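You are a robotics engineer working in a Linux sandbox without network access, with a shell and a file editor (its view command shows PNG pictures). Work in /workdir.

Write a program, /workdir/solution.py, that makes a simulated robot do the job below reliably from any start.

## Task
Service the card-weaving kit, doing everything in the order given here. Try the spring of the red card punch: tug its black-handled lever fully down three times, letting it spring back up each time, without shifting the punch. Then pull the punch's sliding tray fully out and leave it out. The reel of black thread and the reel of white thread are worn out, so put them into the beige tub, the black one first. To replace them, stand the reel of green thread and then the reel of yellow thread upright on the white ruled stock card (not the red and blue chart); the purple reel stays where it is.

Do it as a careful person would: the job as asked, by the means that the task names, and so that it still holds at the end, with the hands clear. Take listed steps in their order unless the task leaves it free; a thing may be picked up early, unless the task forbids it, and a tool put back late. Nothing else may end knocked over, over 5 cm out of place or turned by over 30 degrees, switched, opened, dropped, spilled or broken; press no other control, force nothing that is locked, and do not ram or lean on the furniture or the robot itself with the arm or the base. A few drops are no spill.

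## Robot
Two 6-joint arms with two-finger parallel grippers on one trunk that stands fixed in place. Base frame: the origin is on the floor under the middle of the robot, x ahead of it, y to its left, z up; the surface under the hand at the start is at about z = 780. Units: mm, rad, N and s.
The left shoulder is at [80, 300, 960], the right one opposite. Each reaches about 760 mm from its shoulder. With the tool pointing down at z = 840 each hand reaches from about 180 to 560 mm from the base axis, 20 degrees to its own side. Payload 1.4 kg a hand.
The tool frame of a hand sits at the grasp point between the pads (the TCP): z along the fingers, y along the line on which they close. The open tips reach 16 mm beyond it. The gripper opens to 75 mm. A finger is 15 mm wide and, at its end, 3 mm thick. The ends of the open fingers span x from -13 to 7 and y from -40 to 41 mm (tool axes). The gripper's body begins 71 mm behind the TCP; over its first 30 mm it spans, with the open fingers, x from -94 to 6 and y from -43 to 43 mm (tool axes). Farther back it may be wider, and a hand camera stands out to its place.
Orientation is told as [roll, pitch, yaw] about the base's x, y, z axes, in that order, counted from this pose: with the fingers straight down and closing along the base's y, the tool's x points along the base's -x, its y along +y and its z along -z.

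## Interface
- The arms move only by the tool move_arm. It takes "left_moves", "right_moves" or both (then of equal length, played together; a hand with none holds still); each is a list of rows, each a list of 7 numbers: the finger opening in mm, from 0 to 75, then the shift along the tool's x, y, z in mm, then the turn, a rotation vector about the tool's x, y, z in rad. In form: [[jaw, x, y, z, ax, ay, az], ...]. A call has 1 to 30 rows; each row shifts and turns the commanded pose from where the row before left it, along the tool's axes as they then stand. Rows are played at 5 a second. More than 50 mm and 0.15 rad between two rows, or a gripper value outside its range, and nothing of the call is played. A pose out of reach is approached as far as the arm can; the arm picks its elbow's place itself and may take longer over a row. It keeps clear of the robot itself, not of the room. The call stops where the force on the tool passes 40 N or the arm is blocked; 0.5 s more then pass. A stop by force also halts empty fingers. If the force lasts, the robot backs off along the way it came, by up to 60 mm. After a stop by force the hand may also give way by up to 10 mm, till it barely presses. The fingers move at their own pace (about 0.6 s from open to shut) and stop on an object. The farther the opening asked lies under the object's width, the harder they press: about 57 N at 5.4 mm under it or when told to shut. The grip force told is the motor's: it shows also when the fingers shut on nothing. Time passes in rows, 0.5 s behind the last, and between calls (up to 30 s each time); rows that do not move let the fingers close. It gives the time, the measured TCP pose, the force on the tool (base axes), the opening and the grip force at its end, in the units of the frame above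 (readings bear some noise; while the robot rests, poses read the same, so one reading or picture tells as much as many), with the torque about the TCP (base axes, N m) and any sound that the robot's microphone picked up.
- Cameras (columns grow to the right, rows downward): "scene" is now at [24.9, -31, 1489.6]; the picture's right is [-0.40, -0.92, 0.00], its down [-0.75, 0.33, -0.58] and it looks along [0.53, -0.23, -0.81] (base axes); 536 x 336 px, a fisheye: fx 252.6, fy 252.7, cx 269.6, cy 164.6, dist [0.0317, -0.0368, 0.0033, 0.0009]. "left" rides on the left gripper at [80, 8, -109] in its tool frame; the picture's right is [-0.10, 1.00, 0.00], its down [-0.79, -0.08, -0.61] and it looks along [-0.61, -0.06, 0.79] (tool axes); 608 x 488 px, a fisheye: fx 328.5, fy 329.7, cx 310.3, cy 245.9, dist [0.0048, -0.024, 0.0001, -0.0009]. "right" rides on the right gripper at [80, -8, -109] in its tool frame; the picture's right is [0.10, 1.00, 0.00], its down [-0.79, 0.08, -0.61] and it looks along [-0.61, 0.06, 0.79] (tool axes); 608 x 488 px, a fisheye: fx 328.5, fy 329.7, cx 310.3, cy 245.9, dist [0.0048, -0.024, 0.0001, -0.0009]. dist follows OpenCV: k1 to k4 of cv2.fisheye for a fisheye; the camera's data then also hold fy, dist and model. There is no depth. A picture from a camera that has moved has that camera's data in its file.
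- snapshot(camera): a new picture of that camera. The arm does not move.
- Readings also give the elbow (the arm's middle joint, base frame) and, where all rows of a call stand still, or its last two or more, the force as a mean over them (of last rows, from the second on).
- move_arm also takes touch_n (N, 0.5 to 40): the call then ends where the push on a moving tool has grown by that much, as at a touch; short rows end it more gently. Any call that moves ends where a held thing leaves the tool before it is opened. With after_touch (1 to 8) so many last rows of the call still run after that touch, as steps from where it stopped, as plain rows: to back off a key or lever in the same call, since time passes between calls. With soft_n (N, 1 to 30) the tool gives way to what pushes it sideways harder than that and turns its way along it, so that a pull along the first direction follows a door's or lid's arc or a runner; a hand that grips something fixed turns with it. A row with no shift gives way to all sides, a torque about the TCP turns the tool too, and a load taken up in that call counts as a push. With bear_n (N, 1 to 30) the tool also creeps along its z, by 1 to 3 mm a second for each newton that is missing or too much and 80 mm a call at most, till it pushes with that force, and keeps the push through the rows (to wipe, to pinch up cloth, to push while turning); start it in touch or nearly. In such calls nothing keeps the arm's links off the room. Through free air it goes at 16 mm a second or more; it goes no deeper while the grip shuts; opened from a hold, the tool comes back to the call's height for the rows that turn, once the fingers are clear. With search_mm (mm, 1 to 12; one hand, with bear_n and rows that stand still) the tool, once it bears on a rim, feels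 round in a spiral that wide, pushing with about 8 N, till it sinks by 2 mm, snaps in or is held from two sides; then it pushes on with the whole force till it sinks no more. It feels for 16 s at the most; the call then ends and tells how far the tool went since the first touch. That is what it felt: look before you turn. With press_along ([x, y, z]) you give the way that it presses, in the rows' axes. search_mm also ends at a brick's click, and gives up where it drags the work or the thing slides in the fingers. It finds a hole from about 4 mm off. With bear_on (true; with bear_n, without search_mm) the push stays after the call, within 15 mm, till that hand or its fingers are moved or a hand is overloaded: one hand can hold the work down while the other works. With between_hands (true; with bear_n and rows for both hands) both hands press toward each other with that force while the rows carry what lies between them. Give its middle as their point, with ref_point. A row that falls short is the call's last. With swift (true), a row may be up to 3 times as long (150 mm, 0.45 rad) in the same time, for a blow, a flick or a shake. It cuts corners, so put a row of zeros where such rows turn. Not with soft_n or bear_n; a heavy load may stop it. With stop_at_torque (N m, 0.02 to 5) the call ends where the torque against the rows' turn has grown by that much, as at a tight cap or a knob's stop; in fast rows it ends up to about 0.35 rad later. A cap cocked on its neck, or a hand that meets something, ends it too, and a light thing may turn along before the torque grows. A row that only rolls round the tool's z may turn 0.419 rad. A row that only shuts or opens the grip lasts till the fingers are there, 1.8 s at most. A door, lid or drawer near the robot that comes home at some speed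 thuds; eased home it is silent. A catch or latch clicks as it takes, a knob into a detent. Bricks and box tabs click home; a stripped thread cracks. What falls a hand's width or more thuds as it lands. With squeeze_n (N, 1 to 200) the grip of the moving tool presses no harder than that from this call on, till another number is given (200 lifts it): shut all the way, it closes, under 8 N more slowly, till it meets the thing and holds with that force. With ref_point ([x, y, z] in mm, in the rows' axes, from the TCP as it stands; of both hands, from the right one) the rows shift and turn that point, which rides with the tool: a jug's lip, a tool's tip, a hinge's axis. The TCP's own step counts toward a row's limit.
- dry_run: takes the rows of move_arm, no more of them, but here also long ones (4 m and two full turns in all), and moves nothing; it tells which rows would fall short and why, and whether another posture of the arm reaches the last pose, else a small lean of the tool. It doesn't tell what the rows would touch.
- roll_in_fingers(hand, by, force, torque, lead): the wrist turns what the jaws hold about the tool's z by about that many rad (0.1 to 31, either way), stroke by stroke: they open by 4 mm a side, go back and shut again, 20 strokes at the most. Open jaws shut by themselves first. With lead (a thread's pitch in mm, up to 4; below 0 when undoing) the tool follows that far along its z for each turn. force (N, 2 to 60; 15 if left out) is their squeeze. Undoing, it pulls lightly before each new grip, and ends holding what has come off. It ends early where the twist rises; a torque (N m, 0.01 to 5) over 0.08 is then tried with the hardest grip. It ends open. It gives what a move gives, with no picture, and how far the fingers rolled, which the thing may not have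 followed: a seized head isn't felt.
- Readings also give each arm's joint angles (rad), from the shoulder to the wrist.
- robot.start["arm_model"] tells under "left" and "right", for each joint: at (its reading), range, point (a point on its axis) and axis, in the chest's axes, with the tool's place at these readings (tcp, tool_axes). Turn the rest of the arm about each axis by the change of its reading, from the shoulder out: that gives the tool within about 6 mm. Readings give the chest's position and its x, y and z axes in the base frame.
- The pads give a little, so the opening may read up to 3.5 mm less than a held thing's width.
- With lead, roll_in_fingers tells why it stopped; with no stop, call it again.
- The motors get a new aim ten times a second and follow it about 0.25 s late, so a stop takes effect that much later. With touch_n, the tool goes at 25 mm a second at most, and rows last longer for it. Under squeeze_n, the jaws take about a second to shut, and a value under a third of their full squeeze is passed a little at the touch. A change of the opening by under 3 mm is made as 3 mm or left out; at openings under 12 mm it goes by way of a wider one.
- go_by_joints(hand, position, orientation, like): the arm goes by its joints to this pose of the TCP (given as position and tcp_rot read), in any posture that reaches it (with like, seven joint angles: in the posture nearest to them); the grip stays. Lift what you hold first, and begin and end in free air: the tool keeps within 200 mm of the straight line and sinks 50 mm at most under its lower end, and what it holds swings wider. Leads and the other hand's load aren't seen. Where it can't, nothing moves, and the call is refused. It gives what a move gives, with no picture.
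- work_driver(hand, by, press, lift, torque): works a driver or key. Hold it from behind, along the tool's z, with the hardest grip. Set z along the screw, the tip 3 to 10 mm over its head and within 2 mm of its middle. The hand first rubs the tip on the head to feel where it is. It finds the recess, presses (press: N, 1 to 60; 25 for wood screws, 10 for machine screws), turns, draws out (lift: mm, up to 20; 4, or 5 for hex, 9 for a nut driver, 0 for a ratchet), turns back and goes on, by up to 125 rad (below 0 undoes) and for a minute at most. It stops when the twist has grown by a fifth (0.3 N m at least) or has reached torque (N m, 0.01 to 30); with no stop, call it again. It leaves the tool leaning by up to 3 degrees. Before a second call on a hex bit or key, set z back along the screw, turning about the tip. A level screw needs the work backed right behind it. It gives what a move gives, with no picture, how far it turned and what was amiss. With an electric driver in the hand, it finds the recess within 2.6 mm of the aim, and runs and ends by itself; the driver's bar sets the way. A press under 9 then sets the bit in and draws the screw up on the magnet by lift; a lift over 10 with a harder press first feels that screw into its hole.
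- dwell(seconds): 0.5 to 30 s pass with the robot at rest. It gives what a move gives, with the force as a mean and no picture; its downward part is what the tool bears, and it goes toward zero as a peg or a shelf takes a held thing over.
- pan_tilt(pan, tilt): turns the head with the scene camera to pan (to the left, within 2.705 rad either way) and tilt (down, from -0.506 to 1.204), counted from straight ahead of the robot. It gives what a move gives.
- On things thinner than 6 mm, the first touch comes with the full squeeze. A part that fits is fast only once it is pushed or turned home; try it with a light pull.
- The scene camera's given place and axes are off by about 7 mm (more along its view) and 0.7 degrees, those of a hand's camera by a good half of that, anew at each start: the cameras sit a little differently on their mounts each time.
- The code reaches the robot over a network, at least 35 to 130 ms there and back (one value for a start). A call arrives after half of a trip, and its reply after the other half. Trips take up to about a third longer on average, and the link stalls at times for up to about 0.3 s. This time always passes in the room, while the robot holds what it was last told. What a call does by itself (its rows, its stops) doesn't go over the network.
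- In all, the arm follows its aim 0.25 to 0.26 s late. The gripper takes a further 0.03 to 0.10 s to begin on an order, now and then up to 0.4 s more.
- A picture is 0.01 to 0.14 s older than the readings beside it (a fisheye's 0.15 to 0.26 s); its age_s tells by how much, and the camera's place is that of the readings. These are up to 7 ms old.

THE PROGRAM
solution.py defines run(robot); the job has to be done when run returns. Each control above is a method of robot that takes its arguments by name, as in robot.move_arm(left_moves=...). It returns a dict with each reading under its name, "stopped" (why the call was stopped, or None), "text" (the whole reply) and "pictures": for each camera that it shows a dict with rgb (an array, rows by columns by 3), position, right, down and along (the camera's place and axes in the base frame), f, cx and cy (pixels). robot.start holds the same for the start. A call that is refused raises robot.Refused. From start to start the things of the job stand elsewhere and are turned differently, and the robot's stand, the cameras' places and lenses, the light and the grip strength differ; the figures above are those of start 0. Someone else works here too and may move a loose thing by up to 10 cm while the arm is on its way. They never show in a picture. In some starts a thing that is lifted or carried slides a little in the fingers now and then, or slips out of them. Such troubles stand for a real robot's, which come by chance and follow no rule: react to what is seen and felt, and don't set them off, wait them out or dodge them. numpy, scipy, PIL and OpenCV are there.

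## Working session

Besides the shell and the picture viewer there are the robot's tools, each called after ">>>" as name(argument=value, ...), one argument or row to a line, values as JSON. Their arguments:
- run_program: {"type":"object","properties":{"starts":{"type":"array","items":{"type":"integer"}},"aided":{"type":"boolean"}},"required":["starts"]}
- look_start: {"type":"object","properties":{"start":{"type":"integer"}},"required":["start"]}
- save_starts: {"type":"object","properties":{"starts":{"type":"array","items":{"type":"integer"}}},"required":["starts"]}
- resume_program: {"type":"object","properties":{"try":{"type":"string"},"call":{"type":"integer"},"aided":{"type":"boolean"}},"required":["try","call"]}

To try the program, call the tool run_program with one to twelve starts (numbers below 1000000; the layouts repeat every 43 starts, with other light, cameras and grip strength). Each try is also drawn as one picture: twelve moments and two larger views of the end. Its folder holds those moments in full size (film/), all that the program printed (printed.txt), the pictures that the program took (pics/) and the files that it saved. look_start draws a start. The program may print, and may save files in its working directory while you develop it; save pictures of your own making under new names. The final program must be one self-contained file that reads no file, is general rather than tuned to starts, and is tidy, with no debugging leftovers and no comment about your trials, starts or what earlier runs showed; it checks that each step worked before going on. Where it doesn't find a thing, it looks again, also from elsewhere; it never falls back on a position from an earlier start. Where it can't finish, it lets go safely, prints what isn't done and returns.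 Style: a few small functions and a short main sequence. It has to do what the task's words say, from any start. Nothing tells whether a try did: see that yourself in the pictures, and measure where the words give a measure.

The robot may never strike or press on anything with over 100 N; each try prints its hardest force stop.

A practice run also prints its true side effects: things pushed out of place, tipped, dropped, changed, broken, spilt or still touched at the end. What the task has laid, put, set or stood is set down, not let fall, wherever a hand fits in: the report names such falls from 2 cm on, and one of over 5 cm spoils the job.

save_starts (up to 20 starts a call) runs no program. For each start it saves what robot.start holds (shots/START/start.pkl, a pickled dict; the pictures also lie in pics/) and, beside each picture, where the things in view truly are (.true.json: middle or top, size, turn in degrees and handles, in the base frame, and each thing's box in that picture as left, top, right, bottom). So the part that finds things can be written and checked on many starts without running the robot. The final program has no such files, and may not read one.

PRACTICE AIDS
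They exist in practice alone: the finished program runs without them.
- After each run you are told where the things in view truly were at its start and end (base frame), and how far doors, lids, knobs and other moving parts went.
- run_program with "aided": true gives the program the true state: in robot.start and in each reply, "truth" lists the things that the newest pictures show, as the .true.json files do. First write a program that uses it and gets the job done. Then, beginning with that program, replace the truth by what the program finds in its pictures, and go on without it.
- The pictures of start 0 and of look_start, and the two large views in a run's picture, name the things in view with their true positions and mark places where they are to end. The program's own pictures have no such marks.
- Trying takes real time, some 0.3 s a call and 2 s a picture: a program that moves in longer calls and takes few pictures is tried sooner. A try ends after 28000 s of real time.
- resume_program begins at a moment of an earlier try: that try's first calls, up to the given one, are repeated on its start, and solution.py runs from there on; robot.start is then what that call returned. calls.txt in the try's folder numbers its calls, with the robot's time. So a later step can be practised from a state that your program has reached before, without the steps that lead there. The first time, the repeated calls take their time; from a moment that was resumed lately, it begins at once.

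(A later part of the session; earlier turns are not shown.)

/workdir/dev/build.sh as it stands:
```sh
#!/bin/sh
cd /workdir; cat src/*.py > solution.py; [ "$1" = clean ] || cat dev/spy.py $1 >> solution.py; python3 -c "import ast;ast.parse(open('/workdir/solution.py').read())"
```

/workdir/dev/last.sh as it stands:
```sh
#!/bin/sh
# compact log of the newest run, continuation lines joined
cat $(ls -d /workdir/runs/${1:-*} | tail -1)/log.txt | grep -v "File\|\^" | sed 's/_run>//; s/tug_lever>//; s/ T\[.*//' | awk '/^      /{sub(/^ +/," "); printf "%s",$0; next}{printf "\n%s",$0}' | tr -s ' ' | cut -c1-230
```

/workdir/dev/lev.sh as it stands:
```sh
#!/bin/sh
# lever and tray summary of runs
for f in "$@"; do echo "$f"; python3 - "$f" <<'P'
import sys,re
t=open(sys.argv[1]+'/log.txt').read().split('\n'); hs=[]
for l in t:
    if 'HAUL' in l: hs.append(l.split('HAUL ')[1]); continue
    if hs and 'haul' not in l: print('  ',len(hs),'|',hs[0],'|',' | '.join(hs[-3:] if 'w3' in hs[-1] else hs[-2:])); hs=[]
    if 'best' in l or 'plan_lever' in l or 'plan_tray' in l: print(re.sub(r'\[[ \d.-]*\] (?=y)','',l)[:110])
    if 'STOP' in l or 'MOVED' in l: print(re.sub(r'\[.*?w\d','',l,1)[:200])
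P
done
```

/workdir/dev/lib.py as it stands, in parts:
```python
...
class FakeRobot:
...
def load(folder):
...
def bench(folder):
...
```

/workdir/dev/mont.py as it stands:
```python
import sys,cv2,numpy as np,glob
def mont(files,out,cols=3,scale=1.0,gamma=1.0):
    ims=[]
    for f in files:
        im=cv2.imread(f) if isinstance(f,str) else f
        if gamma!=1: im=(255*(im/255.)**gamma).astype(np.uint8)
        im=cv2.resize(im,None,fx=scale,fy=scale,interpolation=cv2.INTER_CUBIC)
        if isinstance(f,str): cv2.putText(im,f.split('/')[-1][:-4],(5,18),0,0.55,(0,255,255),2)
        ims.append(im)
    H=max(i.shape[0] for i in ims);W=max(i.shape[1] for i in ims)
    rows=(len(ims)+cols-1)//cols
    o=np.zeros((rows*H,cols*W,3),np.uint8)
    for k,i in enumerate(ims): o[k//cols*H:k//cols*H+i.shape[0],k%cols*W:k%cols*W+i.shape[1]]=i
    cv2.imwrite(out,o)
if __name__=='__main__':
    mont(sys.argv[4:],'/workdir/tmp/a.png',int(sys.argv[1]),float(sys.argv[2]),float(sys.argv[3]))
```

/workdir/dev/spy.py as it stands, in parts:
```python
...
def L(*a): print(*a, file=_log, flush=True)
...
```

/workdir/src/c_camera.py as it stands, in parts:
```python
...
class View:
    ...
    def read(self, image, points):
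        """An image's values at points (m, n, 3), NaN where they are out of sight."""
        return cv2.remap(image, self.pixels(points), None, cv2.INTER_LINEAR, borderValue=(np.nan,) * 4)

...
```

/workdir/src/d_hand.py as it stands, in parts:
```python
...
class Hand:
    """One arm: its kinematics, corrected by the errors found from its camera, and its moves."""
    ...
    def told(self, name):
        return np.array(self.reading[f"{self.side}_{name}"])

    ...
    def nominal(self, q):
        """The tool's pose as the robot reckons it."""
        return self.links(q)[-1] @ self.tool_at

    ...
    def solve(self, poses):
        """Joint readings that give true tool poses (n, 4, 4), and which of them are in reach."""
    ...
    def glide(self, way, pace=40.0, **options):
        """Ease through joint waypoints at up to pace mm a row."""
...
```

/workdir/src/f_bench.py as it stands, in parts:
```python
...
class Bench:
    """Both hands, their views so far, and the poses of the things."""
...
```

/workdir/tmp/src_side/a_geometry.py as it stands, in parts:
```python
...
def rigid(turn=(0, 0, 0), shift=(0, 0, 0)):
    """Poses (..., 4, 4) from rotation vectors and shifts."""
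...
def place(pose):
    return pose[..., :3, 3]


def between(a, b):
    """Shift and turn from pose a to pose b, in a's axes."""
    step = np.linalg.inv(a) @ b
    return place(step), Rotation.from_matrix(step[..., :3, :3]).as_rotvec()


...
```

```bash
cd /workdir; dev/lev.sh runs/038_*; dev/last.sh 038_start20 | grep -n "pull_tray\|plan_tray\|best tray" | cut -c1-220 | tail -45
```

```text
runs/038_start20
   plan_lever [] left y108 t-6 l-60 .. y107 t-6 l-60 .. y106 t-5 l-79 0.3s
   best lever 0.90 [-0.  0.  2.]
   11 | f2.5 lack5.3 lag15 est4.3 [5.7, 0.0] w17.9 | f8.9 lack1.8 lag57 est31.7 [29.3, 0.0] w18.5 | f10.2 lack3.1 lag61 est32.3 [29.4, 0.0] w20.2
   plan_lever [] left y107 t0 l-62 .. y105 t0 l-62 .. y106 t0 l-79 0.3s
   best lever 0.90 [-0.  0. -2.]
   10 | f2.5 lack3.4 lag11 est8.2 [7.2, 0.0] w18.2 | f9.5 lack0.4 lag56 est31.5 [29.3, 0.0] w18.5 | f10.5 lack3.4 lag64 est31.4 [29.4, 0.0] w20.2
   plan_lever [] left y107 t0 l-60 .. y105 t0 l-60 .. y106 t0 l-79 0.3s
   best lever 0.91 [-0.   0.   0.5]
   10 | f2.5 lack2.5 lag8 est7.2 [6.5, 0.0] w17.9 | f6.6 lack0.7 lag43 est32.1 [29.3, 0.0] w18.5 | f7.9 lack2.6 lag55 est32.1 [29.4, 0.0] w20.7
   plan_lever [] left y107 t0 l-60 .. y105 t0 l-60 .. y106 t0 l-79 0.3s
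   best lever 0.91 [-0.  -0.  -1.5]
   plan_tray [] left y7 t55 l0 .. y6 t55 l0 .. y10 t45 l0 2.0s
   best tray 0.70 [ 0.  -6.5  0. ]
   9 | f2.5 lack3.7 lag26 est48.4 [-0.0, 12.1] w36.1 | f6.4 lack-0.3 lag41 est48.4 [-0.0, 114.5] w36.1 | f7.4 lack-0.3 lag46 est48.4 [-0.0, 114.8] w36.1 | f0.0 lack0.4 lag2 est48.4 [-0.0, 114.5] w36.1
   best tray 0.69 [-62.   0.   0.]
#211 330s move_reel>pick>follow>steer r n6 6.2 g0.1 STOP stopped in row 6 (right hand): the force on the tool passed its limit at 40 N (the readings are from after the stop); the commanded pose is now
#213 334s recover>grip r n5 2.2 g0.1 MOVED bead dish [-4.  5.  0.]
#234 368s move_reel>pick>follow>steer r n4 7.3 g0.1 MOVED bead dish [-3.  0.  0.]
runs/038_start24
   plan_lever [] left y112 t0 l-62 .. y109 t0 l-62 .. y110 t0 l-79 0.4s
   best lever 0.88 [0.  0.  0.5]
   10 | f2.5 lack4.5 lag11 est7.5 [7.0, 0.0] w17.8 | f10.0 lack-0.5 lag59 est30.7 [28.8, 0.0] w18.3 | f10.2 lack3.1 lag66 est31.3 [29.4, 0.0] w18.9
   plan_lever [] left y112 t0 l-62 .. y109 t0 l-62 .. y110 t0 l-79 0.3s
   best lever 0.88 [0.  0.  2.5]
   11 | f2.5 lack5.0 lag11 est8.1 [6.7, 0.0] w17.8 | f10.0 lack2.1 lag67 est32.8 [29.4, 0.0] w18.7 | f11.0 lack3.1 lag72 est32.4 [29.4, 0.0] w21.1
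   plan_lever [] left y112 t0 l-62 .. y109 t0 l-62 .. y110 t0 l-79 0.3s
   best lever 0.89 [-0.  -0.  -1.5]
   10 | f2.5 lack4.3 lag11 est8.5 [7.5, 0.0] w17.8 | f10.9 lack-1.1 lag63 est31.1 [28.5, 0.0] w18.0 | f10.6 lack2.5 lag68 est32.1 [29.4, 0.0] w18.7
   plan_lever [] left y112 t0 l-62 .. y109 t0 l-62 .. y110 t0 l-79 0.3s
   best lever 0.88 [0. 0. 0.]
   plan_tray [] left y31 t54 l-12 .. y29 t54 l-12 .. y36 t44 l-11 2.7s
   best tray 0.69 [0.  0.5 0. ]
   8 | f2.5 lack2.1 lag7 est54.7 [-0.0, 13.2] w39.4 | f4.2 lack-0.2 lag20 est49.0 [-0.0, 120.0] w39.2 | f4.2 lack0.7 lag24 est49.0 [-0.0, 120.0] w39.2 | f0.0 lack0.3 lag1 est49.0 [-0.0, 120.0] w39.2
   best tray 0.69 [-59.  -0.   0.]
172:#148 232s pull_tray>inspect>view_point>travel l n20 [602.1 249.7 928.4] y-44 t51 l1 F[-1.3 -0.5 0.7] w66.1 g0.1
173:#150 picture 23 left pull_tray>inspect>refresh>look>view
178: plan_tray [] left [658.8 126.9 862.8] y7 t55 l0 .. [683.6 122.7 820.8] y6 t55 l0 .. [564. 121.7 866.8] y10 t45 l0 2.0s
179:#151 238s pull_tray>approach>travel l n9 [658.7 121.9 885.3] y7 t56 l-1 F[-9.9 3.4 0.9] w66.1 g0.0
180:#152 240s pull_tray>approach>grip l n5 [660.2 123.9 883.6] y7 t56 l-1 F[-5.1 2.9 0.4] w52.1 g0.0
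181:#153 242s pull_tray>approach>steer l n4 [659.7 124.5 869.5] y7 t56 l-0 F[-2.7 0.1 3.5] w52.1 g0.0
182:#154 243s pull_tray>approach>steer l n3 [657.9 128.1 856.6] y7 t54 l-0 F[-6.6 1.8 1.5] w52.1 g0.0
183:#155 244s pull_tray>approach>steer l n3 [657.6 124.8 857.8] y7 t55 l0 F[-2.9 -0.2 0.9] w52.1 g0.0
184:#156 245s pull_tray>approach>steer l n3 [658.2 127.2 857. ] y6 t55 l0 F[-2.3 1.1 -0.1] w52.1 g0.1
185:#157 246s pull_tray>approach>steer l n3 [658.4 126.8 857.8] y7 t55 l0 F[-1.4 0.1 -1.1] w52.1 g0.0
186:#158 248s pull_tray>approach>steer l n3 [656.7 127.3 855.8] y7 t54 l0 F[ 1.7 -1.2 -1.3] w52.1 g0.1
187:#159 249s pull_tray>approach>steer l n3 [658.7 127.3 863.8] y6 t55 l-0 F[ 2.2 -1.3 -1.1] w52.1 g0.1
188:#161 picture 24 left pull_tray>approach>refresh>look>view
192: best tray 0.70 [ 0. -6.5 0. ]
194:#162 252s pull_tray>follow>steer l n4 [670.2 121. 866.6] y7 t56 l-0 F[-6.5 2. 0.5] w52.1 g0.1
195:#163 253s pull_tray>follow>steer l n4 [669.2 118.6 853.2] y7 t56 l0 F[-2. 1.6 1.4] w52.1 g0.1
196:#164 255s pull_tray>follow>steer l n4 [673.2 118.5 826.9] y7 t54 l0 F[ 8.7 -3.2 -1.8] w52.1 g0.0
197:#165 256s pull_tray>follow>steer l n3 [674. 116.8 827.5] y7 t54 l0 F[-1.3 -0.7 -1.6] w52.1 g0.1
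198:#166 257s pull_tray>follow>steer l n3 [675.4 117. 830.9] y7 t55 l-0 F[-2.6 1.8 -1.3] w52.1 g0.0
199:#167 258s pull_tray>follow>steer l n3 [675.2 117. 831.5] y7 t55 l-0 F[ 3.4 -3. -1.1] w52.1 g0.0
200:#168 260s pull_tray>follow>steer l n4 [684.8 114. 840.3] y7 t56 l-0 F[-3.4 0.8 1.8] w52.1 g0.0
201:#169 261s pull_tray>follow>steer l n4 [684.5 115.7 829.8] y7 t56 l-0 F[-1.8 0.5 2.3] w52.1 g0.0
202:#170 262s pull_tray>follow>steer l n3 [679.5 117.5 795.8] y7 t53 l0 F[11.8 -3. -1.2] w52.1 g0.2
203:#171 264s pull_tray>follow>steer l n5 [683.5 119.2 820.6] y7 t55 l0 F[-8.7 3. -1.1] w52.1 g0.1
204:#172 265s pull_tray>follow>steer l n3 [686.3 115.2 826.8] y7 t56 l-0 F[ 2.9 -0.9 -0.4] w52.1 g0.1
205:#173 266s pull_tray>follow>steer l n3 [683.9 117.7 823.2] y7 t55 l0 F[-0.1 -0.3 -0.5] w52.1 g0.0
206:#174 267s pull_tray>follow>steer l n3 [682.7 117.9 821.1] y7 t55 l0 F[-1.2 0.8 -0.3] w52.1 g0.0
207:#175 270s pull_tray>grip l n5 [682.9 120.5 822.7] y7 t55 l1 F[-5.4 2.7 0.5] w36.1 g16.5
208:#176 271s pull_tray>haul l n4 [676.5 117.9 840.8] y7 t57 l-0 F[-13.5 5.1 1.5] w36.1 g17.4 HAUL f2.5 lack3.7 lag26 est48.4 [-0.0, 12.1] w36.1
209:#177 273s pull_tray>haul l n5 [652.1 122. 822.2] y8 t53 l0 F[ 6.4 0.4 -0.2] w36.1 g16.5 HAUL f4.0 lack2.3 lag19 est53.0 [-0.0, 22.5] w36.1
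210:#178 274s pull_tray>haul l n5 [627.3 122. 822.7] y9 t50 l0 F[1.3 2.3 0.9] w36.1 g16.5 HAUL f5.5 lack0.9 lag26 est51.4 [-0.0, 46.4] w36.1
211:#179 276s pull_tray>haul l n5 [600.3 121.5 823.8] y10 t48 l0 F[5.7 1.3 1.9] w36.1 g17.3 HAUL f6.4 lack-0.9 lag33 est49.9 [-0.0, 72.9] w36.1
212:#180 277s pull_tray>haul l n4 [582.5 122.1 824.2] y10 t46 l0 F[5.7 1.3 1.7] w36.1 g16.7 HAUL f6.4 lack-0.4 lag35 est49.2 [-0.0, 91.3] w36.1
213:#181 279s pull_tray>haul l n4 [559.7 122.3 824. ] y11 t44 l0 F[6.4 0.8 2. ] w36.1 g16.5 HAUL f6.4 lack-1.0 lag33 est48.5 [-0.0, 113.7] w36.1
214:#182 280s pull_tray>haul l n3 [558.9 122. 824.4] y11 t44 l1 F[4. 1. 3.9] w36.1 g17.4 HAUL f6.4 lack-0.3 lag41 est48.4 [-0.0, 114.5] w36.1
215:#183 281s pull_tray>haul l n3 [558.8 122.5 824.4] y11 t45 l1 F[5.5 1.1 4.7] w36.1 g17.1 HAUL f7.4 lack-0.3 lag46 est48.4 [-0.0, 114.8] w36.1
216:#184 283s pull_tray>haul l n6 [560.4 122.6 824.3] y11 t45 l1 F[ 3.1 -1. 0.2] w36.1 g16.8 HAUL f0.0 lack0.4 lag2 est48.4 [-0.0, 114.5] w36.1
217:#185 284s pull_tray>grip l n5 [560.4 122.6 824.3] y11 t45 l1 F[ 1.2 -0.5 0. ] w52.1 g0.0
218:#186 286s pull_tray>steer l n6 [560.3 118.3 856.3] y11 t44 l0 F[-0.4 -0.2 -2.5] w52.1 g0.0
219:#188 picture 25 left pull_tray>look>view
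221: best tray 0.69 [-62. 0. 0.]<stdin>:7: DeprecationWarning: 'count' is passed as positional argument
```

View /workdir/runs/038_start20/film.png

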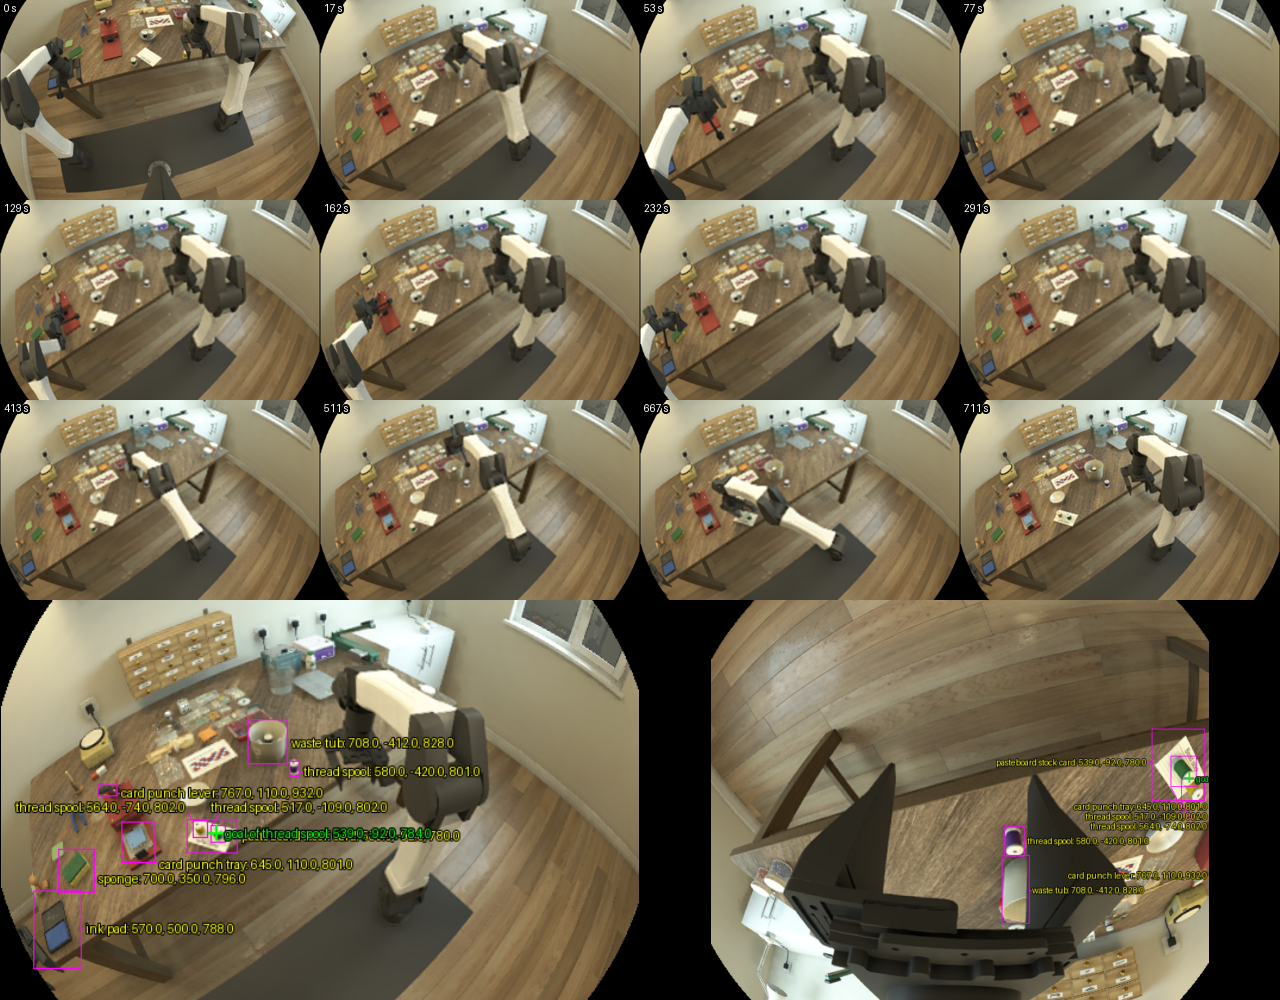

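```bash
cd /workdir; cat > tmp/t.py <<'E'
import pickle,sys,numpy as np
np.set_printoptions(precision=0,suppress=True,linewidth=200)
d=pickle.load(open(sys.argv[1]+'/bench.pkl','rb'))
for p in d['plays']:
    if int(sys.argv[2])<=p['n']<=int(sys.argv[3]): print(p['n'],p['where'][-22:].rjust(22),p['side'][0],'q',1000*p['q'],'lag',1000*(p['aim']-p['q']),p['F'])
E
python3 tmp/t.py runs/038_start20 140 186; sed -n 168,171p runs/038_start20/calls.txt | cut -c1-600
```

```text
140    tug_lever>pull_down l q [ 271.  941. 1278. -168. 1808. 1656.] lag [ -2.  -4. -13.  39.   2.  -3.] [ 4. -2. -0.]
141         tug_lever>grip l q [ 269.  932. 1264. -206. 1812. 1662.] lag [-0.  5.  1. 77. -2. -9.] [ 6. -2.  1.]
142        tug_lever>steer l q [ 291.  742. 1208.  356. 1820. 1689.] lag [  6. -52.  43. -81.  -2.  14.] [-7.  3. -2.]
143 ver_up>approach>travel l q [ 298.  691. 1230.  298. 1819. 1703.] lag [ -1.  -1.  21. -23.  -1.   0.] [ 6. -1.  1.]
144 lever_up>approach>grip l q [ 300.  693. 1229.  298. 1819. 1705.] lag [ -3.  -3.  22. -23.  -1.  -2.] [ 4. -0. -0.]
145 ever_up>approach>steer l q [ 300.  686. 1257.  274. 1820. 1705.] lag [ -3.   2.  17. -21.  -4.  -4.] [ 8. -3.  0.]
148 pect>view_point>travel l q [ -19.  873.  958.  750.  927. -691.] lag [-10.  28.  -4.   3.  -5. -17.] [-1. -0.  1.]
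151 l_tray>approach>travel l q [ 309. 1038.  930.  291. 1676.   65.] lag [ -3.  38.   0. -14.   3.  -5.] [-10.   3.   1.]
152 ull_tray>approach>grip l q [ 311. 1044.  927.  286. 1679.   66.] lag [-5. 32.  3. -9.  0. -6.] [-5.  3.  0.]
153 ll_tray>approach>steer l q [ 311. 1066.  932.  272. 1681.   65.] lag [ -8.  42.   1.  -4.  -1. -11.] [-3.  0.  4.]
154 ll_tray>approach>steer l q [ 307. 1086.  929.  279. 1682.   65.] lag [ -1. -10.   1.  -2.  -3.  -5.] [-7.  2.  2.]
155 ll_tray>approach>steer l q [ 307. 1086.  925.  281. 1677.   59.] lag [ -4. -20.   6.  -6.  -0.  -4.] [-3. -0.  1.]
156 ll_tray>approach>steer l q [ 304. 1086.  929.  276. 1679.   56.] lag [ -4. -29.   7.  -4.   0.  -1.] [-2.  1. -0.]
157 ll_tray>approach>steer l q [ 304. 1084.  932.  272. 1681.   58.] lag [ -5. -37.   5.   1.  -1.   1.] [-1.  0. -1.]
158 ll_tray>approach>steer l q [ 304. 1084.  934.  279. 1681.   58.] lag [ 2. -8. -4. -2. -2.  2.] [ 2. -1. -1.]
159 ll_tray>approach>steer l q [ 302. 1077.  922.  288. 1677.   59.] lag [  3.  -9.   4. -13.   1.   3.] [ 2. -1. -1.]
162 pull_tray>follow>steer l q [ 307. 1133.  819.  309. 1682.   65.] lag [  8.  19.   6. -19.   6.   3.] [-6.  2.  0.]
163 pull_tray>follow>steer l q [ 318. 1155.  824.  290. 1691.   65.] lag [ 8. 24.  3. -6.  2.  3.] [-2.  2.  1.]
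164 pull_tray>follow>steer l q [ 316. 1250.  721.  326. 1689.   65.] lag [ 7. 16. -4. -5. -1.  2.] [ 9. -3. -2.]
165 pull_tray>follow>steer l q [ 316. 1262.  693.  344. 1689.   65.] lag [  5.  -4.  17. -21.  -5.   1.] [-1. -1. -2.]
166 pull_tray>follow>steer l q [ 314. 1251.  710.  325. 1684.   65.] lag [  4. -13.  22. -19.  -3.  -0.] [-3.  2. -1.]
167 pull_tray>follow>steer l q [ 312. 1246.  719.  319. 1684.   65.] lag [  4. -17.  17. -10.  -2.  -1.] [ 3. -3. -1.]
168 pull_tray>follow>steer l q [ 311. 1316.  553.  400. 1684.   65.] lag [  1.  12.  26. -34.  -2.  -4.] [-3.  1.  2.]
169 pull_tray>follow>steer l q [ 309. 1300.  634.  325. 1684.   65.] lag [  1.  56. -45.  17.  -2.  -6.] [-2.  0.  2.]
170 pull_tray>follow>steer l q [ 309. 1417.  487.  422. 1684.   63.] lag [  2. -72.  76. -46.   0.  -0.] [12. -3. -1.]
171 pull_tray>follow>steer l q [ 305. 1328.  599.  354. 1684.   61.] lag [  6.  17. -36.  22.   0.   2.] [-9.  3. -1.]
172 pull_tray>follow>steer l q [ 309. 1344.  550.  375. 1684.   63.] lag [ 2.  1. 13.  1.  0. -0.] [ 3. -1. -0.]
173 pull_tray>follow>steer l q [ 311. 1353.  532.  405. 1684.   59.] lag [  4.  -8.  43. -28.   0.   4.] [-0. -0. -0.]
174 pull_tray>follow>steer l q [ 312. 1328.  595.  361. 1684.   61.] lag [ -1.  17. -32.  15.   0.   2.] [-1.  1. -0.]
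175         pull_tray>grip l q [ 311. 1318.  611.  353. 1695.   59.] lag [  0.  27. -48.  23. -11.   4.] [-5.  3.  0.]
176         pull_tray>haul l q [ 316. 1201.  798.  248. 1696.   65.] lag [  8.  32. -29.  79. -13.   8.] [-14.   5.   2.]
177         pull_tray>haul l q [ 323. 1138.  948.  237. 1702.   75.] lag [ 14.  -8.   8.  56. -18.   9.] [ 6.  0. -0.]
178         pull_tray>haul l q [ 335. 1045. 1101.  222. 1707.   89.] lag [ 17.   6.   5.  66. -24.   8.] [1. 2. 1.]
179         pull_tray>haul l q [ 351.  958. 1236.  223. 1717.  106.] lag [ 18.  16.   7.  70. -36.   5.] [6. 1. 2.]
180         pull_tray>haul l q [ 360.  902. 1326.  216. 1721.  119.] lag [ 20.  10.  17.  70. -38.   3.] [6. 1. 2.]
181         pull_tray>haul l q [ 374.  838. 1428.  213. 1728.  133.] lag [ 19.  17.   5.  72. -41.   2.] [6. 1. 2.]
182         pull_tray>haul l q [ 375.  834. 1435.  208. 1728.  131.] lag [ 20.  25.  22.  65. -40.   1.] [4. 1. 4.]
183         pull_tray>haul l q [ 375.  831. 1443.  199. 1730.  131.] lag [ 22.  31.  13.  89. -46.   2.] [6. 1. 5.]
184         pull_tray>haul l q [ 375.  833. 1445.  187. 1735.  133.] lag [-2. -2. -2. 12. -5. -2.] [ 3. -1.  0.]
185         pull_tray>grip l q [ 375.  833. 1445.  187. 1735.  133.] lag [-2. -2. -2. 12. -5. -2.] [ 1. -0.  0.]
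186        pull_tray>steer l q [ 377.  792. 1372.  316. 1717.  129.] lag [ -0.  -9. -24.  25.  -8.  -4.] [-0. -0. -2.]
168 259.7 s move_arm
169 261.0 s move_arm
170 262.2 s move_arm
171 263.7 s move_arm
```

```bash
cd /workdir; python3 tmp/t.py runs/038_start20 200 240; dev/last.sh 038_start20 | sed -n '/^#20[0-9]/,/^#240/p' | cut -c1-170 | grep -v "^ fit\|^ view" | head -60
```

```text
201 l>pick>approach>travel r q [  236.  1218.   546.   630.  1038. -1164.] lag [  1. -43.  48. -33.  -3.   4.] [14.  3. -1.]
202 eel>pick>approach>grip r q [  236.  1220.   546.   628.  1038. -1164.] lag [  1. -45.  48. -31.  -3.   4.] [11.  3.  1.]
203 el>pick>approach>steer r q [  234.  1176.   604.   583.  1035. -1162.] lag [  3.  -1. -10.  14.   0.   2.] [ 4.  2. -0.]
206 l>pick>approach>travel r q [  271.  1159.   524.   721.  1199. -1162.] lag [ 10.  42. -47.  32.  19.   4.] [-10.  -3.  -1.]
207 eel>pick>approach>grip r q [  271.  1159.   524.   721.  1199. -1162.] lag [ 10.  42. -47.  32.  19.   4.] [-9. -3. -1.]
208 el>pick>approach>steer r q [  284.  1206.   471.   759.  1222. -1155.] lag [-3. -5.  6. -6. -4. -3.] [-13.  -3.  -1.]
213           recover>grip r q [  284.  1278.   463.   749.  1230. -1161.] lag [-2. 14. -6. 15. -1.  2.] [-7. -1. -2.]
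214 recover>withdraw>steer r q [  255.  1180.   609.   688.  1183. -1173.] lag [ -7.  12.  17.   1.  -9. -10.] [4. 1. 1.]
215 recover>withdraw>steer r q [  211.  1115.   750.   635.  1115. -1213.] lag [-7.  9. -2.  3. -3. -6.] [12.  3. -0.]
216 recover>withdraw>steer r q [  178.  1063.   794.   614.  1068. -1232.] lag [-9.  8.  3.  7. -8. -8.] [6. 1. 0.]
217 recover>withdraw>steer r q [  140.  1028.   843.   614.  1004. -1258.] lag [ -8.   2.   5.   7.  -5. -10.] [ 1.  1. -2.]
218 recover>withdraw>steer r q [  103.   988.   871.   625.   949. -1292.] lag [-7.  6.  9.  3. -5. -7.] [ 8.  1. -0.]
219 pect>view_point>travel r q [-154.  649. 1035.  833. 1588.  -26.] lag [ -3.  17. -16.  26.  20.   4.] [ 9. -1.  3.]
222 pect>view_point>travel r q [ 314.  723. 1007.  688. 1576.  -61.] lag [-2. 33. -1.  7. -2. -4.] [-8. -3. -2.]
225 l>pick>approach>travel r q [  246.  1141.   565.   754.  1018. -1335.] lag [ -9.  40. -37.  29.  -7. -11.] [9. 2. 1.]
226 eel>pick>approach>grip r q [  244.  1138.   546.   768.  1014. -1342.] lag [ -7.  43. -18.  15.  -3.  -4.] [-11.  -2.  -0.]
227 el>pick>approach>steer r q [  234.  1187.   536.   771.  1011. -1344.] lag [ 3. -6. -8. 12.  0. -2.] [-8. -1. -1.]
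228 el>pick>approach>steer r q [  234.  1182.   511.   799.  1011. -1344.] lag [ 3. -6.  9. -4.  1. -4.] [6. 2. 2.]
231 reel>pick>follow>steer r q [  236.  1236.   506.   754.  1011. -1344.] lag [  4.   8. -38.  25.   3.  -3.] [11.  2.  0.]
232 reel>pick>follow>steer r q [  239.  1253.   480.   778.  1011. -1344.] lag [  1.  -2. -21.   4.   3.   1.] [ 5.  0. -0.]
233 reel>pick>follow>steer r q [  237.  1251.   461.   796.  1012. -1344.] lag [  5.  -2. -24. -10.   4.   3.] [-30.  -7.  -4.]
234 reel>pick>follow>steer r q [  241.  1278.   463.   733.  1012. -1346.] lag [  4. -39.  63. -40.   6.   6.] [12.  2.  0.]
235 reel>pick>follow>steer r q [  243.  1232.   562.   693.  1014. -1344.] lag [ -3.   8. -13.   9.  -0.   2.] [12.  3. -0.]
236 reel>pick>follow>steer r q [  243.  1239.   593.   642.  1014. -1339.] lag [-4. 15.  1.  6. -1. -2.] [13.  2.  0.]
237 reel>pick>follow>steer r q [  243.  1241.   620.   641.  1014. -1340.] lag [ -5.  20. -12.   5.  -1.  -4.] [ 2. -0. -0.]
238 reel>pick>follow>steer r q [  243.  1241.   614.   630.  1016. -1340.] lag [ -6.  25. -19.  14.  -3.  -7.] [-6. -1. -1.]
239    move_reel>pick>grip r q [  243.  1246.   623.   620.  1005. -1339.] lag [ -6.  20. -28.  24.   8.  -8.] [ 4.  1. -1.]
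240   move_reel>pick>steer r q [  241.  1241.   527.   724.  1021. -1347.] lag [-5. 19. -6.  2.  0. -3.] [5. 1. 1.]
#200 picture 28 right move_reel>pick>approach>refresh>look>view
 plan_pick ['black', 'tub'] right [679.5 -95.8 875. ] y62 t45 l-24 .. [679.5 -95.8 823. ] y62 t45 l-24 .. [679.5 -95.8 823. ] y62 t45 l-24 2.2s
#201 314s move_reel>pick>approach>travel r n4 [678. -95.6 861.5] y62 t44 l-23 F[14.3 3.4 -0.6] w46.2 g0.1
#202 316s move_reel>pick>approach>grip r n5 [678.2 -95.5 860.5] y62 t44 l-23 F[11. 2.8 0.6] w46.2 g0.0
#203 317s move_reel>pick>approach>steer r n4 [680.3 -95.8 872.1] y62 t45 l-24 F[ 3.5 1.8 -0.5] w46.2 g0.1
#205 picture 29 right move_reel>pick>approach>refresh>look>view
 plan_pick ['black', 'tub'] right [670.6 -99.2 876.2] y62 t35 l-24 .. [670.6 -99.2 824.2] y62 t35 l-24 .. [670.6 -99.2 824.2] y62 t35 l-24 2.3s
#206 323s move_reel>pick>approach>travel r n4 [ 672.7 -100.5 889. ] y62 t37 l-25 F[-10.5 -2.7 -0.8] w46.2 g0.1
#207 325s move_reel>pick>approach>grip r n5 [ 673.6 -103.5 889. ] y62 t37 l-25 F[-9.4 -3.4 -1.4] w46.2 g0.1
#208 326s move_reel>pick>approach>steer r n4 [670. -99.7 874.3] y62 t35 l-24 F[-12.6 -3.1 -0.9] w46.2 g0.2
#210 picture 30 right move_reel>pick>approach>refresh>look>view
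#211 330s move_reel>pick>follow>steer r n6 [ 662.6 -103.4 825.5] y63 t32 l-20 F[10. 2.2 -1.4] w46.2 g0.1 STOP stopped in row 6 (right hand): the force on the tool passed 
#213 334s recover>grip r n5 [ 666.5 -102.5 833.6] y63 t33 l-21 F[-6.8 -1. -1.5] w62.2 g0.1 MOVED bead dish [-4. 5. 0.]
#214 335s recover>withdraw>steer r n4 [ 664.9 -114.2 848.8] y63 t35 l-21 F[4.2 1.2 0.6] w62.2 g0.0
#215 337s recover>withdraw>steer r n4 [ 657.7 -130.3 845.4] y65 t37 l-20 F[12.1 2.6 -0.2] w62.2 g0.1
#216 338s recover>withdraw>steer r n4 [ 661.3 -143. 865. ] y66 t40 l-22 F[6.3 1.4 0.3] w62.2 g0.1
#217 339s recover>withdraw>steer r n4 [ 657.1 -157.4 871.2] y67 t42 l-21 F[ 1.4 1. -2.2] w62.2 g0.0
#218 341s recover>withdraw>steer r n4 [ 655.6 -172.1 886.7] y69 t44 l-22 F[ 7.9 1.3 -0.4] w62.2 g0.1
#219 344s move_reel>arrived>inspect>view_point>travel r n16 [ 571.8 -374.9 971.6] y-1 t32 l1 F[ 9.3 -0.7 3.2] w62.2 g0.1
#221 picture 31 right move_reel>arrived>inspect>refresh>look>view
#222 349s move_reel>arrived>inspect>view_point>travel r n9 [ 586.2 -122.9 956.5] y1 t37 l-0 F[-7.7 -3.1 -1.6] w62.2 g0.0
#224 picture 32 right move_reel>arrived>inspect>refresh>look>view
 plan_pick ['black', 'tub'] right [660.4 -98.9 875.6] y71 t40 l-24 .. [660.4 -98.9 823.6] y71 t40 l-24 .. [660.4 -98.9 823.6] y71 t40 l-24 2.3s
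#225 356s move_reel>pick>approach>travel r n13 [661.4 -95.3 889.6] y71 t40 l-25 F[9.1 1.6 1.3] w62.2 g0.0
#226 358s move_reel>pick>approach>grip r n5 [661.5 -92.8 897.2] y71 t41 l-26 F[-11.3 -2.5 -0.2] w47.3 g0.1
#227 360s move_reel>pick>approach>steer r n4 [660.9 -99.1 870.6] y71 t40 l-24 F[-8.4 -0.8 -0.9] w47.3 g0.1
#228 361s move_reel>pick>approach>steer r n3 [660.2 -99.2 879.6] y71 t40 l-24 F[6.1 1.6 2.1] w47.3 g0.1
#230 picture 33 right move_reel>pick>approach>refresh>look>view
#231 364s move_reel>pick>follow>steer r n4 [662.7 -98.1 853.7] y72 t40 l-24 F[11.1 1.7 0.2] w47.3 g0.0
#232 366s move_reel>pick>follow>steer r n3 [660.7 -97.9 850. ] y72 t40 l-23 F[ 5. 0.4 -0.3] w47.3 g0.2
#233 367s move_reel>pick>follow>steer r n3 [ 661.9 -101. 856. ] y72 t40 l-23 F[-30.1 -7.2 -4.4] w47.0 g0.1
#234 368s move_reel>pick>follow>steer r n4 [669.9 -95.2 845.9] y72 t40 l-25 F[11.7 2.1 0. ] w47.3 g0.1 MOVED bead dish [-3. 0. 0.]
#235 369s move_reel>pick>follow>steer r n3 [664.3 -96.8 842.5] y72 t40 l-24 F[12.1 2.9 -0.2] w47.3 g0.1
#236 371s move_reel>pick>follow>steer r n4 [667. -96.1 832.6] y71 t40 l-25 F[12.7 2.4 0.4] w47.3 g0.1
#237 372s move_reel>pick>follow>steer r n3 [661.3 -97.6 821.5] y71 t40 l-23 F[ 1.6 -0.1 -0.5] w47.3 g0.0
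#238 373s move_reel>pick>follow>steer r n3 [664.9 -97. 824.9] y71 t40 l-24 F[-5.7 -1. -1.1] w47.3 g0.2
#239 376s move_reel>pick>grip r n5 [663.5 -95.6 820.1] y71 t41 l-24 F[ 3.6 0.6 -0.8] w26.3 g16.0
#240 378s move_reel>pick>steer r n4 [664.9 -99.2 845.9] y72 t40 l-24 F[5.1 1.4 0.9] w26.3 g15.6 in hand [-0.8 -0.6 -1. ] tilt 11/1 foot 809
```

```bash
cd /workdir; cat > tmp/t2.py <<'E'
exec(open('/workdir/dev/lib.py').read())
np.set_printoptions(precision=0,suppress=True,linewidth=200)
d=pickle.load(open(sys.argv[1]+'/bench.pkl','rb')); side=sys.argv[4]
h=Hand(FakeRobot(d['start']),side); h.errors=np.zeros(21); h.limits[2,0]=0.26
true=h.nominal(h.q); aim=h.q; q=h.q
print(d['start']['arm_model'][side])
for p in d['plays']:
    if p['side']!=side: continue
    w=p['where'].split('>')[-1]
    if w in('steer','travel') and np.abs(aim-q).max()>0.035: aim=q; s='S'
    else: s=' '
    true=true@np.linalg.inv(h.nominal(aim))@h.nominal(p['aim']); aim=p['aim']; q=p['q']
    if int(sys.argv[2])<=p['n']<=int(sys.argv[3]):
        sh,tu=between(h.nominal(q),true)
        print(p['n'],w.rjust(9),s,'mylag',1000*(aim-q),'truelag',1000*(h.solve(true[None])[0][0]-q),h.nominal(q)[:3,:3]@sh,1000*tu)
E
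python3 tmp/t2.py runs/038_start20 0 175 left | awk 'NR<2 || NR%4==0 || NR>105'
```

```text
{'at': [0.00628, 0.45326, 0.0, 1.59593, 1.076, 1.56486, -0.00576], 'range': [[-2.58309, 3.01942], [-1.53589, 2.05949], [0.0, 0.0], [0.03491, 3.05433], [-1.53589, 1.53589], [0.03491, 3.10669], [-2.05949, 2.05949]], 'point': [[60.0, 300.0, -40.9], [80.0, 299.8, 0.0], [80.0, 299.8, 0.0], [195.6, 299.1, 237.3], [440.7, 297.6, 177.8], [481.4, 297.4, 104.5], [442.5, 297.4, 68.5]], 'axis': [[0.0, 0.0, -1.0], [0.0063, 1.0, 0.0], [0.0, 0.0, 0.0], [0.0063, 1.0, 0.0], [0.0063, 1.0, 0.0], [0.9998, -0.0063, 0.0164], [-0.0164, 0.0061, 0.9998]], 'slides': [False, False, False, False, False, False, False], 'tcp': [400.7, 297.1, -63.2], 'tool_axes': [[-0.9998, 0.012, -0.0165], [0.0121, 0.9999, -0.0059], [0.0164, -0.0061, -0.9998]]}
36    travel   mylag [ 3.  6. -6. -3.  7.  4.] truelag [ 3.  6. -6. -3.  7.  4.] [ 2. -1. -1.] [-6. -3. -1.]
48    travel   mylag [  6.   7.  10. -23.  -1.  -7.] truelag [  6.   7.  10. -23.  -1.  -7.] [ 3. -3. -5.] [ 3. -7. 13.]
60    travel   mylag [  1.   6.   4. -11.   4.   5.] truelag [  1.   6.   4. -11.   4.   5.] [ 1.  0. -3.] [ 1. -4. -4.]
66     steer   mylag [ -5.  14. -13.   6.  -5. -11.] truelag [ -5.  14. -13.   6.  -5. -11.] [ 2.  2. -5.] [-7. -0.  9.]
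70     steer S mylag [ 5. 12. -6.  3.  1.  4.] truelag [  8.  -7.  16. -10.   2.   4.] [-2. -5. -1.] [0. 5. 0.]
74      haul   mylag [ -0.  28. -13.   4.  14.  -8.] truelag [ 3. 13.  3. -6. 15. -7.] [  0.   0. -10.] [ -9. -14.  10.]
78      haul   mylag [ -9.  44.  25.  11.  44. -37.] truelag [ -6.  34.  32.   5.  45. -37.] [ -7.  14. -39.] [-68. -54.  45.]
82      haul   mylag [-14.  57.  14.  22.  45. -49.] truelag [-10.  48.  19.  16.  46. -49.] [ -7.  17. -45.] [-83. -56.  60.]
86      grip   mylag [-1.  8. 10. 14. -1. -7.] truelag [ 2. -3. 19.  8.  0. -7.] [-5. -0. -8.] [-23.  -0.  10.]
90     steer   mylag [  4. -10.   2.  -1.   1.   0.] truelag [  8. -22.  10.  -7.   3.   0.] [-3. -4. 10.] [18.  6. -0.]
96     steer   mylag [-4. 24. 15. -7. -8. -4.] truelag [ -1.   8.  31. -17.  -7.  -4.] [ -2.  -0. -17.] [-22.   4.   8.]
100     steer   mylag [ -1.   1. -17.   6.   1.   2.] truelag [  2. -15.   0.  -4.   3.   3.] [ 0. -1. 11.] [19.  1. -6.]
104      haul   mylag [  0.  16.  15.  -3.  15. -15.] truelag [  4.   4.  25. -10.  16. -15.] [ -4.   1. -12.] [-16. -15.  21.]
108      haul   mylag [-12.  56.  23.  13.  35. -33.] truelag [ -8.  47.  29.   8.  37. -33.] [ -9.  15. -46.] [-79. -47.  52.]
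112      haul   mylag [ -3.  80.  24. -11.   9. -51.] truelag [  1.  72.  28. -16.  11. -51.] [-14.   6. -57.] [-81.  -9.  75.]
116    travel   mylag [  4.   1. -11.   3.  -2.  10.] truelag [  8. -11.  -2.  -3.   0.  11.] [-1. -5.  8.] [ 15.   8. -10.]
122     steer   mylag [-3. 15.  2. -1.  1. -2.] truelag [ 0.  3. 13. -8.  3. -2.] [-1.  0. -6.] [-6. -3.  4.]
126     steer S mylag [  4. -11.  33. -12.   4.   3.] truelag [  9. -25.  33. -17.   4.   2.] [-3. -5.  6.] [10.  4.  1.]
130      haul   mylag [  1.  33. -43.  24.  11.  -9.] truelag [ 9. 14. -3. -7. 16. -6.] [-0. -4. -7.] [-2. -9. 13.]
134      haul   mylag [ -9.  38.  20.   7.  30. -23.] truelag [  0.  35.  34. -14.  35. -21.] [ -8.   8. -36.] [-51. -38.  35.]
138      haul   mylag [ -1.  46.  22.   4.   0. -29.] truelag [  8.  49.  26. -13.   6. -28.] [-12.  -1. -41.] [-59.   2.  47.]
142     steer S mylag [  6. -52.  43. -81.  -2.  14.] truelag [ 16. -23.   4.   4.   2.  11.] [-4. -9. 12.] [16. 12. -4.]
148    travel   mylag [-10.  28.  -4.   3.  -5. -17.] truelag [  4.  -5.  26. -17. -11.  -3.] [-2. -4. -4.] [13. -5.  3.]
154     steer S mylag [ -1. -10.   1.  -2.  -3.  -5.] truelag [ 6.  7. 12. -6. -1. -6.] [-4. -3. -8.] [ 5. 13. 12.]
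158     steer S mylag [ 2. -8. -4. -2. -2.  2.] truelag [  4. -28.  12.  -5.  -1.   2.] [ 0. -3. 14.] [  6. -21.  -1.]
164     steer   mylag [ 7. 16. -4. -5. -1.  2.] truelag [ 10.  -8.  21. -14.  -1.   2.] [-3. -6. -1.] [ 8. -1.  5.]
166     steer   mylag [  4. -13.  22. -19.  -3.  -0.] truelag [  7. -37.  45. -27.  -3.  -1.] [-2. -5. 10.] [  9. -18.   3.]
167     steer   mylag [  4. -17.  17. -10.  -2.  -1.] truelag [  6. -40.  40. -18.  -1.  -2.] [-1. -4. 13.] [  7. -18.   4.]
168     steer   mylag [  1.  12.  26. -34.  -2.  -4.] truelag [  4. -17.  61. -47.  -1.  -4.] [-2. -2. -6.] [ 5. -3.  6.]
169     steer   mylag [  1.  56. -45.  17.  -2.  -6.] truelag [  4.  28. -10.   4.  -1.  -6.] [ -3.  -2. -15.] [ 3. 21. 11.]
170     steer S mylag [  2. -72.  76. -46.   0.  -0.] truelag [  6. -44.  63. -41.  -1.  -6.] [ 0. -4.  9.] [  7. -21.   8.]
171     steer S mylag [  6.  17. -36.  22.   0.   2.] truelag [ 13. -22.  18. -14.  -1.  -4.] [-0. -9. 10.] [ 12. -19.  10.]
172     steer S mylag [ 2.  1. 13.  1.  0. -0.] truelag [ 15. -23.  33. -14.  -1.  -4.] [-4. -9.  4.] [13. -4. 13.]
173     steer   mylag [  4.  -8.  43. -28.   0.   4.] truelag [ 17. -31.  62. -42.  -1.  -0.] [ -4. -11.   1.] [ 14. -11.  10.]
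174     steer S mylag [ -1.  17. -32.  15.   0.   2.] truelag [ 16. -11.  24. -24.  -1.   2.] [ -2. -11.   1.] [ 13. -11.   7.]
175      grip   mylag [  0.  27. -48.  23. -11.   4.] truelag [ 17.  -1.   8. -16. -12.   4.] [ -3. -13.  -0.] [25. -8.  6.]
```

```bash
cd /workdir; cat > tmp/x.py <<'E'
def _run(robot):
    b=Bench(robot); h=b.hands[1]; h.errors=np.zeros(21); h.limits[2,0]=0.27
    np.set_printoptions(precision=0,suppress=True)
    def show(tag):
        s,u=between(h.nominal(h.q-h.slack),h.nominal(h.aim)); s=h.nominal(h.q)[:3,:3]@s
        t=h.reading['text'].split('\n')
        L('X',tag,'aim',1000*h.aim[1:4],'lag',1000*(h.aim-h.q+h.slack)[1:4],np.round(s,1).tolist(),h.told('wrist_force'),np.round(h.told('position')-place(h.nominal(h.q-h.slack)),1).tolist(),[x for x in t if 'short' in x or 'reach' in x])
    for e in (0.55,0.8):
        h.glide([[0,0.6,1.2,0.6,1.57,0]]); 
        h.glide([[0,1.05,e,0.5,1.57,0]]); show('start')
        for dx,dz in [(0,-5)]*5+[(0,5)]*6+[(0,-5)]*5+[(-1,0)]*3+[(1,0)]*4+[(0,0)]*2+[(-1,-5),(1,-5)]*2:
            p=rigid(shift=(dx,0,dz))@h.nominal(h.aim)
            h.glide(h.solve(p[None])[0],12); show((dx,dz))
    L(h.reading['text'])
E
dev/build.sh tmp/x.py
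```

```text
(no output)
```

>>> run_program(
  starts=[20],
  aided=true,
)

```text
start 20: the program ran to its end; ended at 75 s after 62 calls; force stops 0; side effects: none; picture: runs/039_start20/film.png
truly, at the start (base frame, mm): card punch lever middle [767.0, 110.0, 932.0], turned to -0.0 degrees (shut 0.0, open 36.0); card punch tray middle [759.0, 110.0, 801.0], slid to 0.0 (shut 0.0, open 120.0); thread spool middle [690.0, -104.0, 805.0], turned -90.0 degrees; waste tub middle [708.0, -412.0, 828.0], turned -95.0 degrees; thread spool middle [690.0, -136.0, 805.0], turned -90.0 degrees; thread spool middle [511.0, -3.0, 801.0], turned 26.0 degrees; pasteboard stock card middle [539.0, -92.0, 780.0], turned 36.0 degrees; thread spool middle [489.0, -292.0, 801.0], turned -91.0 degrees; thread spool middle [580.0, -420.0, 801.0], turned -90.0 degrees; ink pad middle [570.0, 500.0, 788.0], turned -90.0 degrees; sponge middle [700.0, 350.0, 796.0]; bead dish middle [690.0, -120.0, 796.0], turned -90.0 degrees; rubber stamp middle [730.0, 520.0, 819.0], turned -90.0 degrees; card punch middle [730.0, 110.0, 827.0], turned -90.0 degrees
truly, at the end (base frame, mm): card punch lever middle [767.0, 110.0, 932.0], turned to -0.0 degrees (shut 0.0, open 36.0); card punch tray middle [759.0, 110.0, 801.0], slid to 0.0 (shut 0.0, open 120.0); thread spool middle [690.0, -104.0, 805.0], turned -90.0 degrees; waste tub middle [708.0, -412.0, 828.0], turned -95.0 degrees; thread spool middle [690.0, -136.0, 805.0], turned -90.0 degrees; thread spool middle [511.0, -3.0, 801.0], turned 26.0 degrees; pasteboard stock card middle [539.0, -92.0, 780.0], turned 36.0 degrees; thread spool middle [489.0, -292.0, 801.0], turned -91.0 degrees; sponge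 middle [700.0, 350.0, 796.0]; green card blank middle [840.0, 425.0, 780.0], turned -95.0 degrees; card punch middle [730.0, 110.0, 827.0], turned -90.0 degrees; rubber stamp middle [730.0, 520.0, 819.0], turned -90.0 degrees; thread spool middle [580.0, -420.0, 801.0], turned -90.0 degrees; card punch ram middle [829.0, 110.0, 839.0], slid to -0.0 (shut 0.0, open 10.0); pliers middle [942.0, 303.0, 788.0], turned 10.0 degrees; ink pad middle [570.0, 500.0, 788.0], turned -90.0 degrees
truly, parts that move: card punch lever turns from 0 (shut) to 36 (open) degrees: -0 at the start, -0 to -0 on the way, -0 at the end; card punch tray slides from 0 (shut) to 120 (open) mm: 0 at the start, 0 to 0 on the way, 0 at the end; card punch ram slides from 0 (shut) to 10 (open) mm: -0 at the start, -0 to -0 on the way, -0 at the end
calls 62 pictures 0 cpu 0
```

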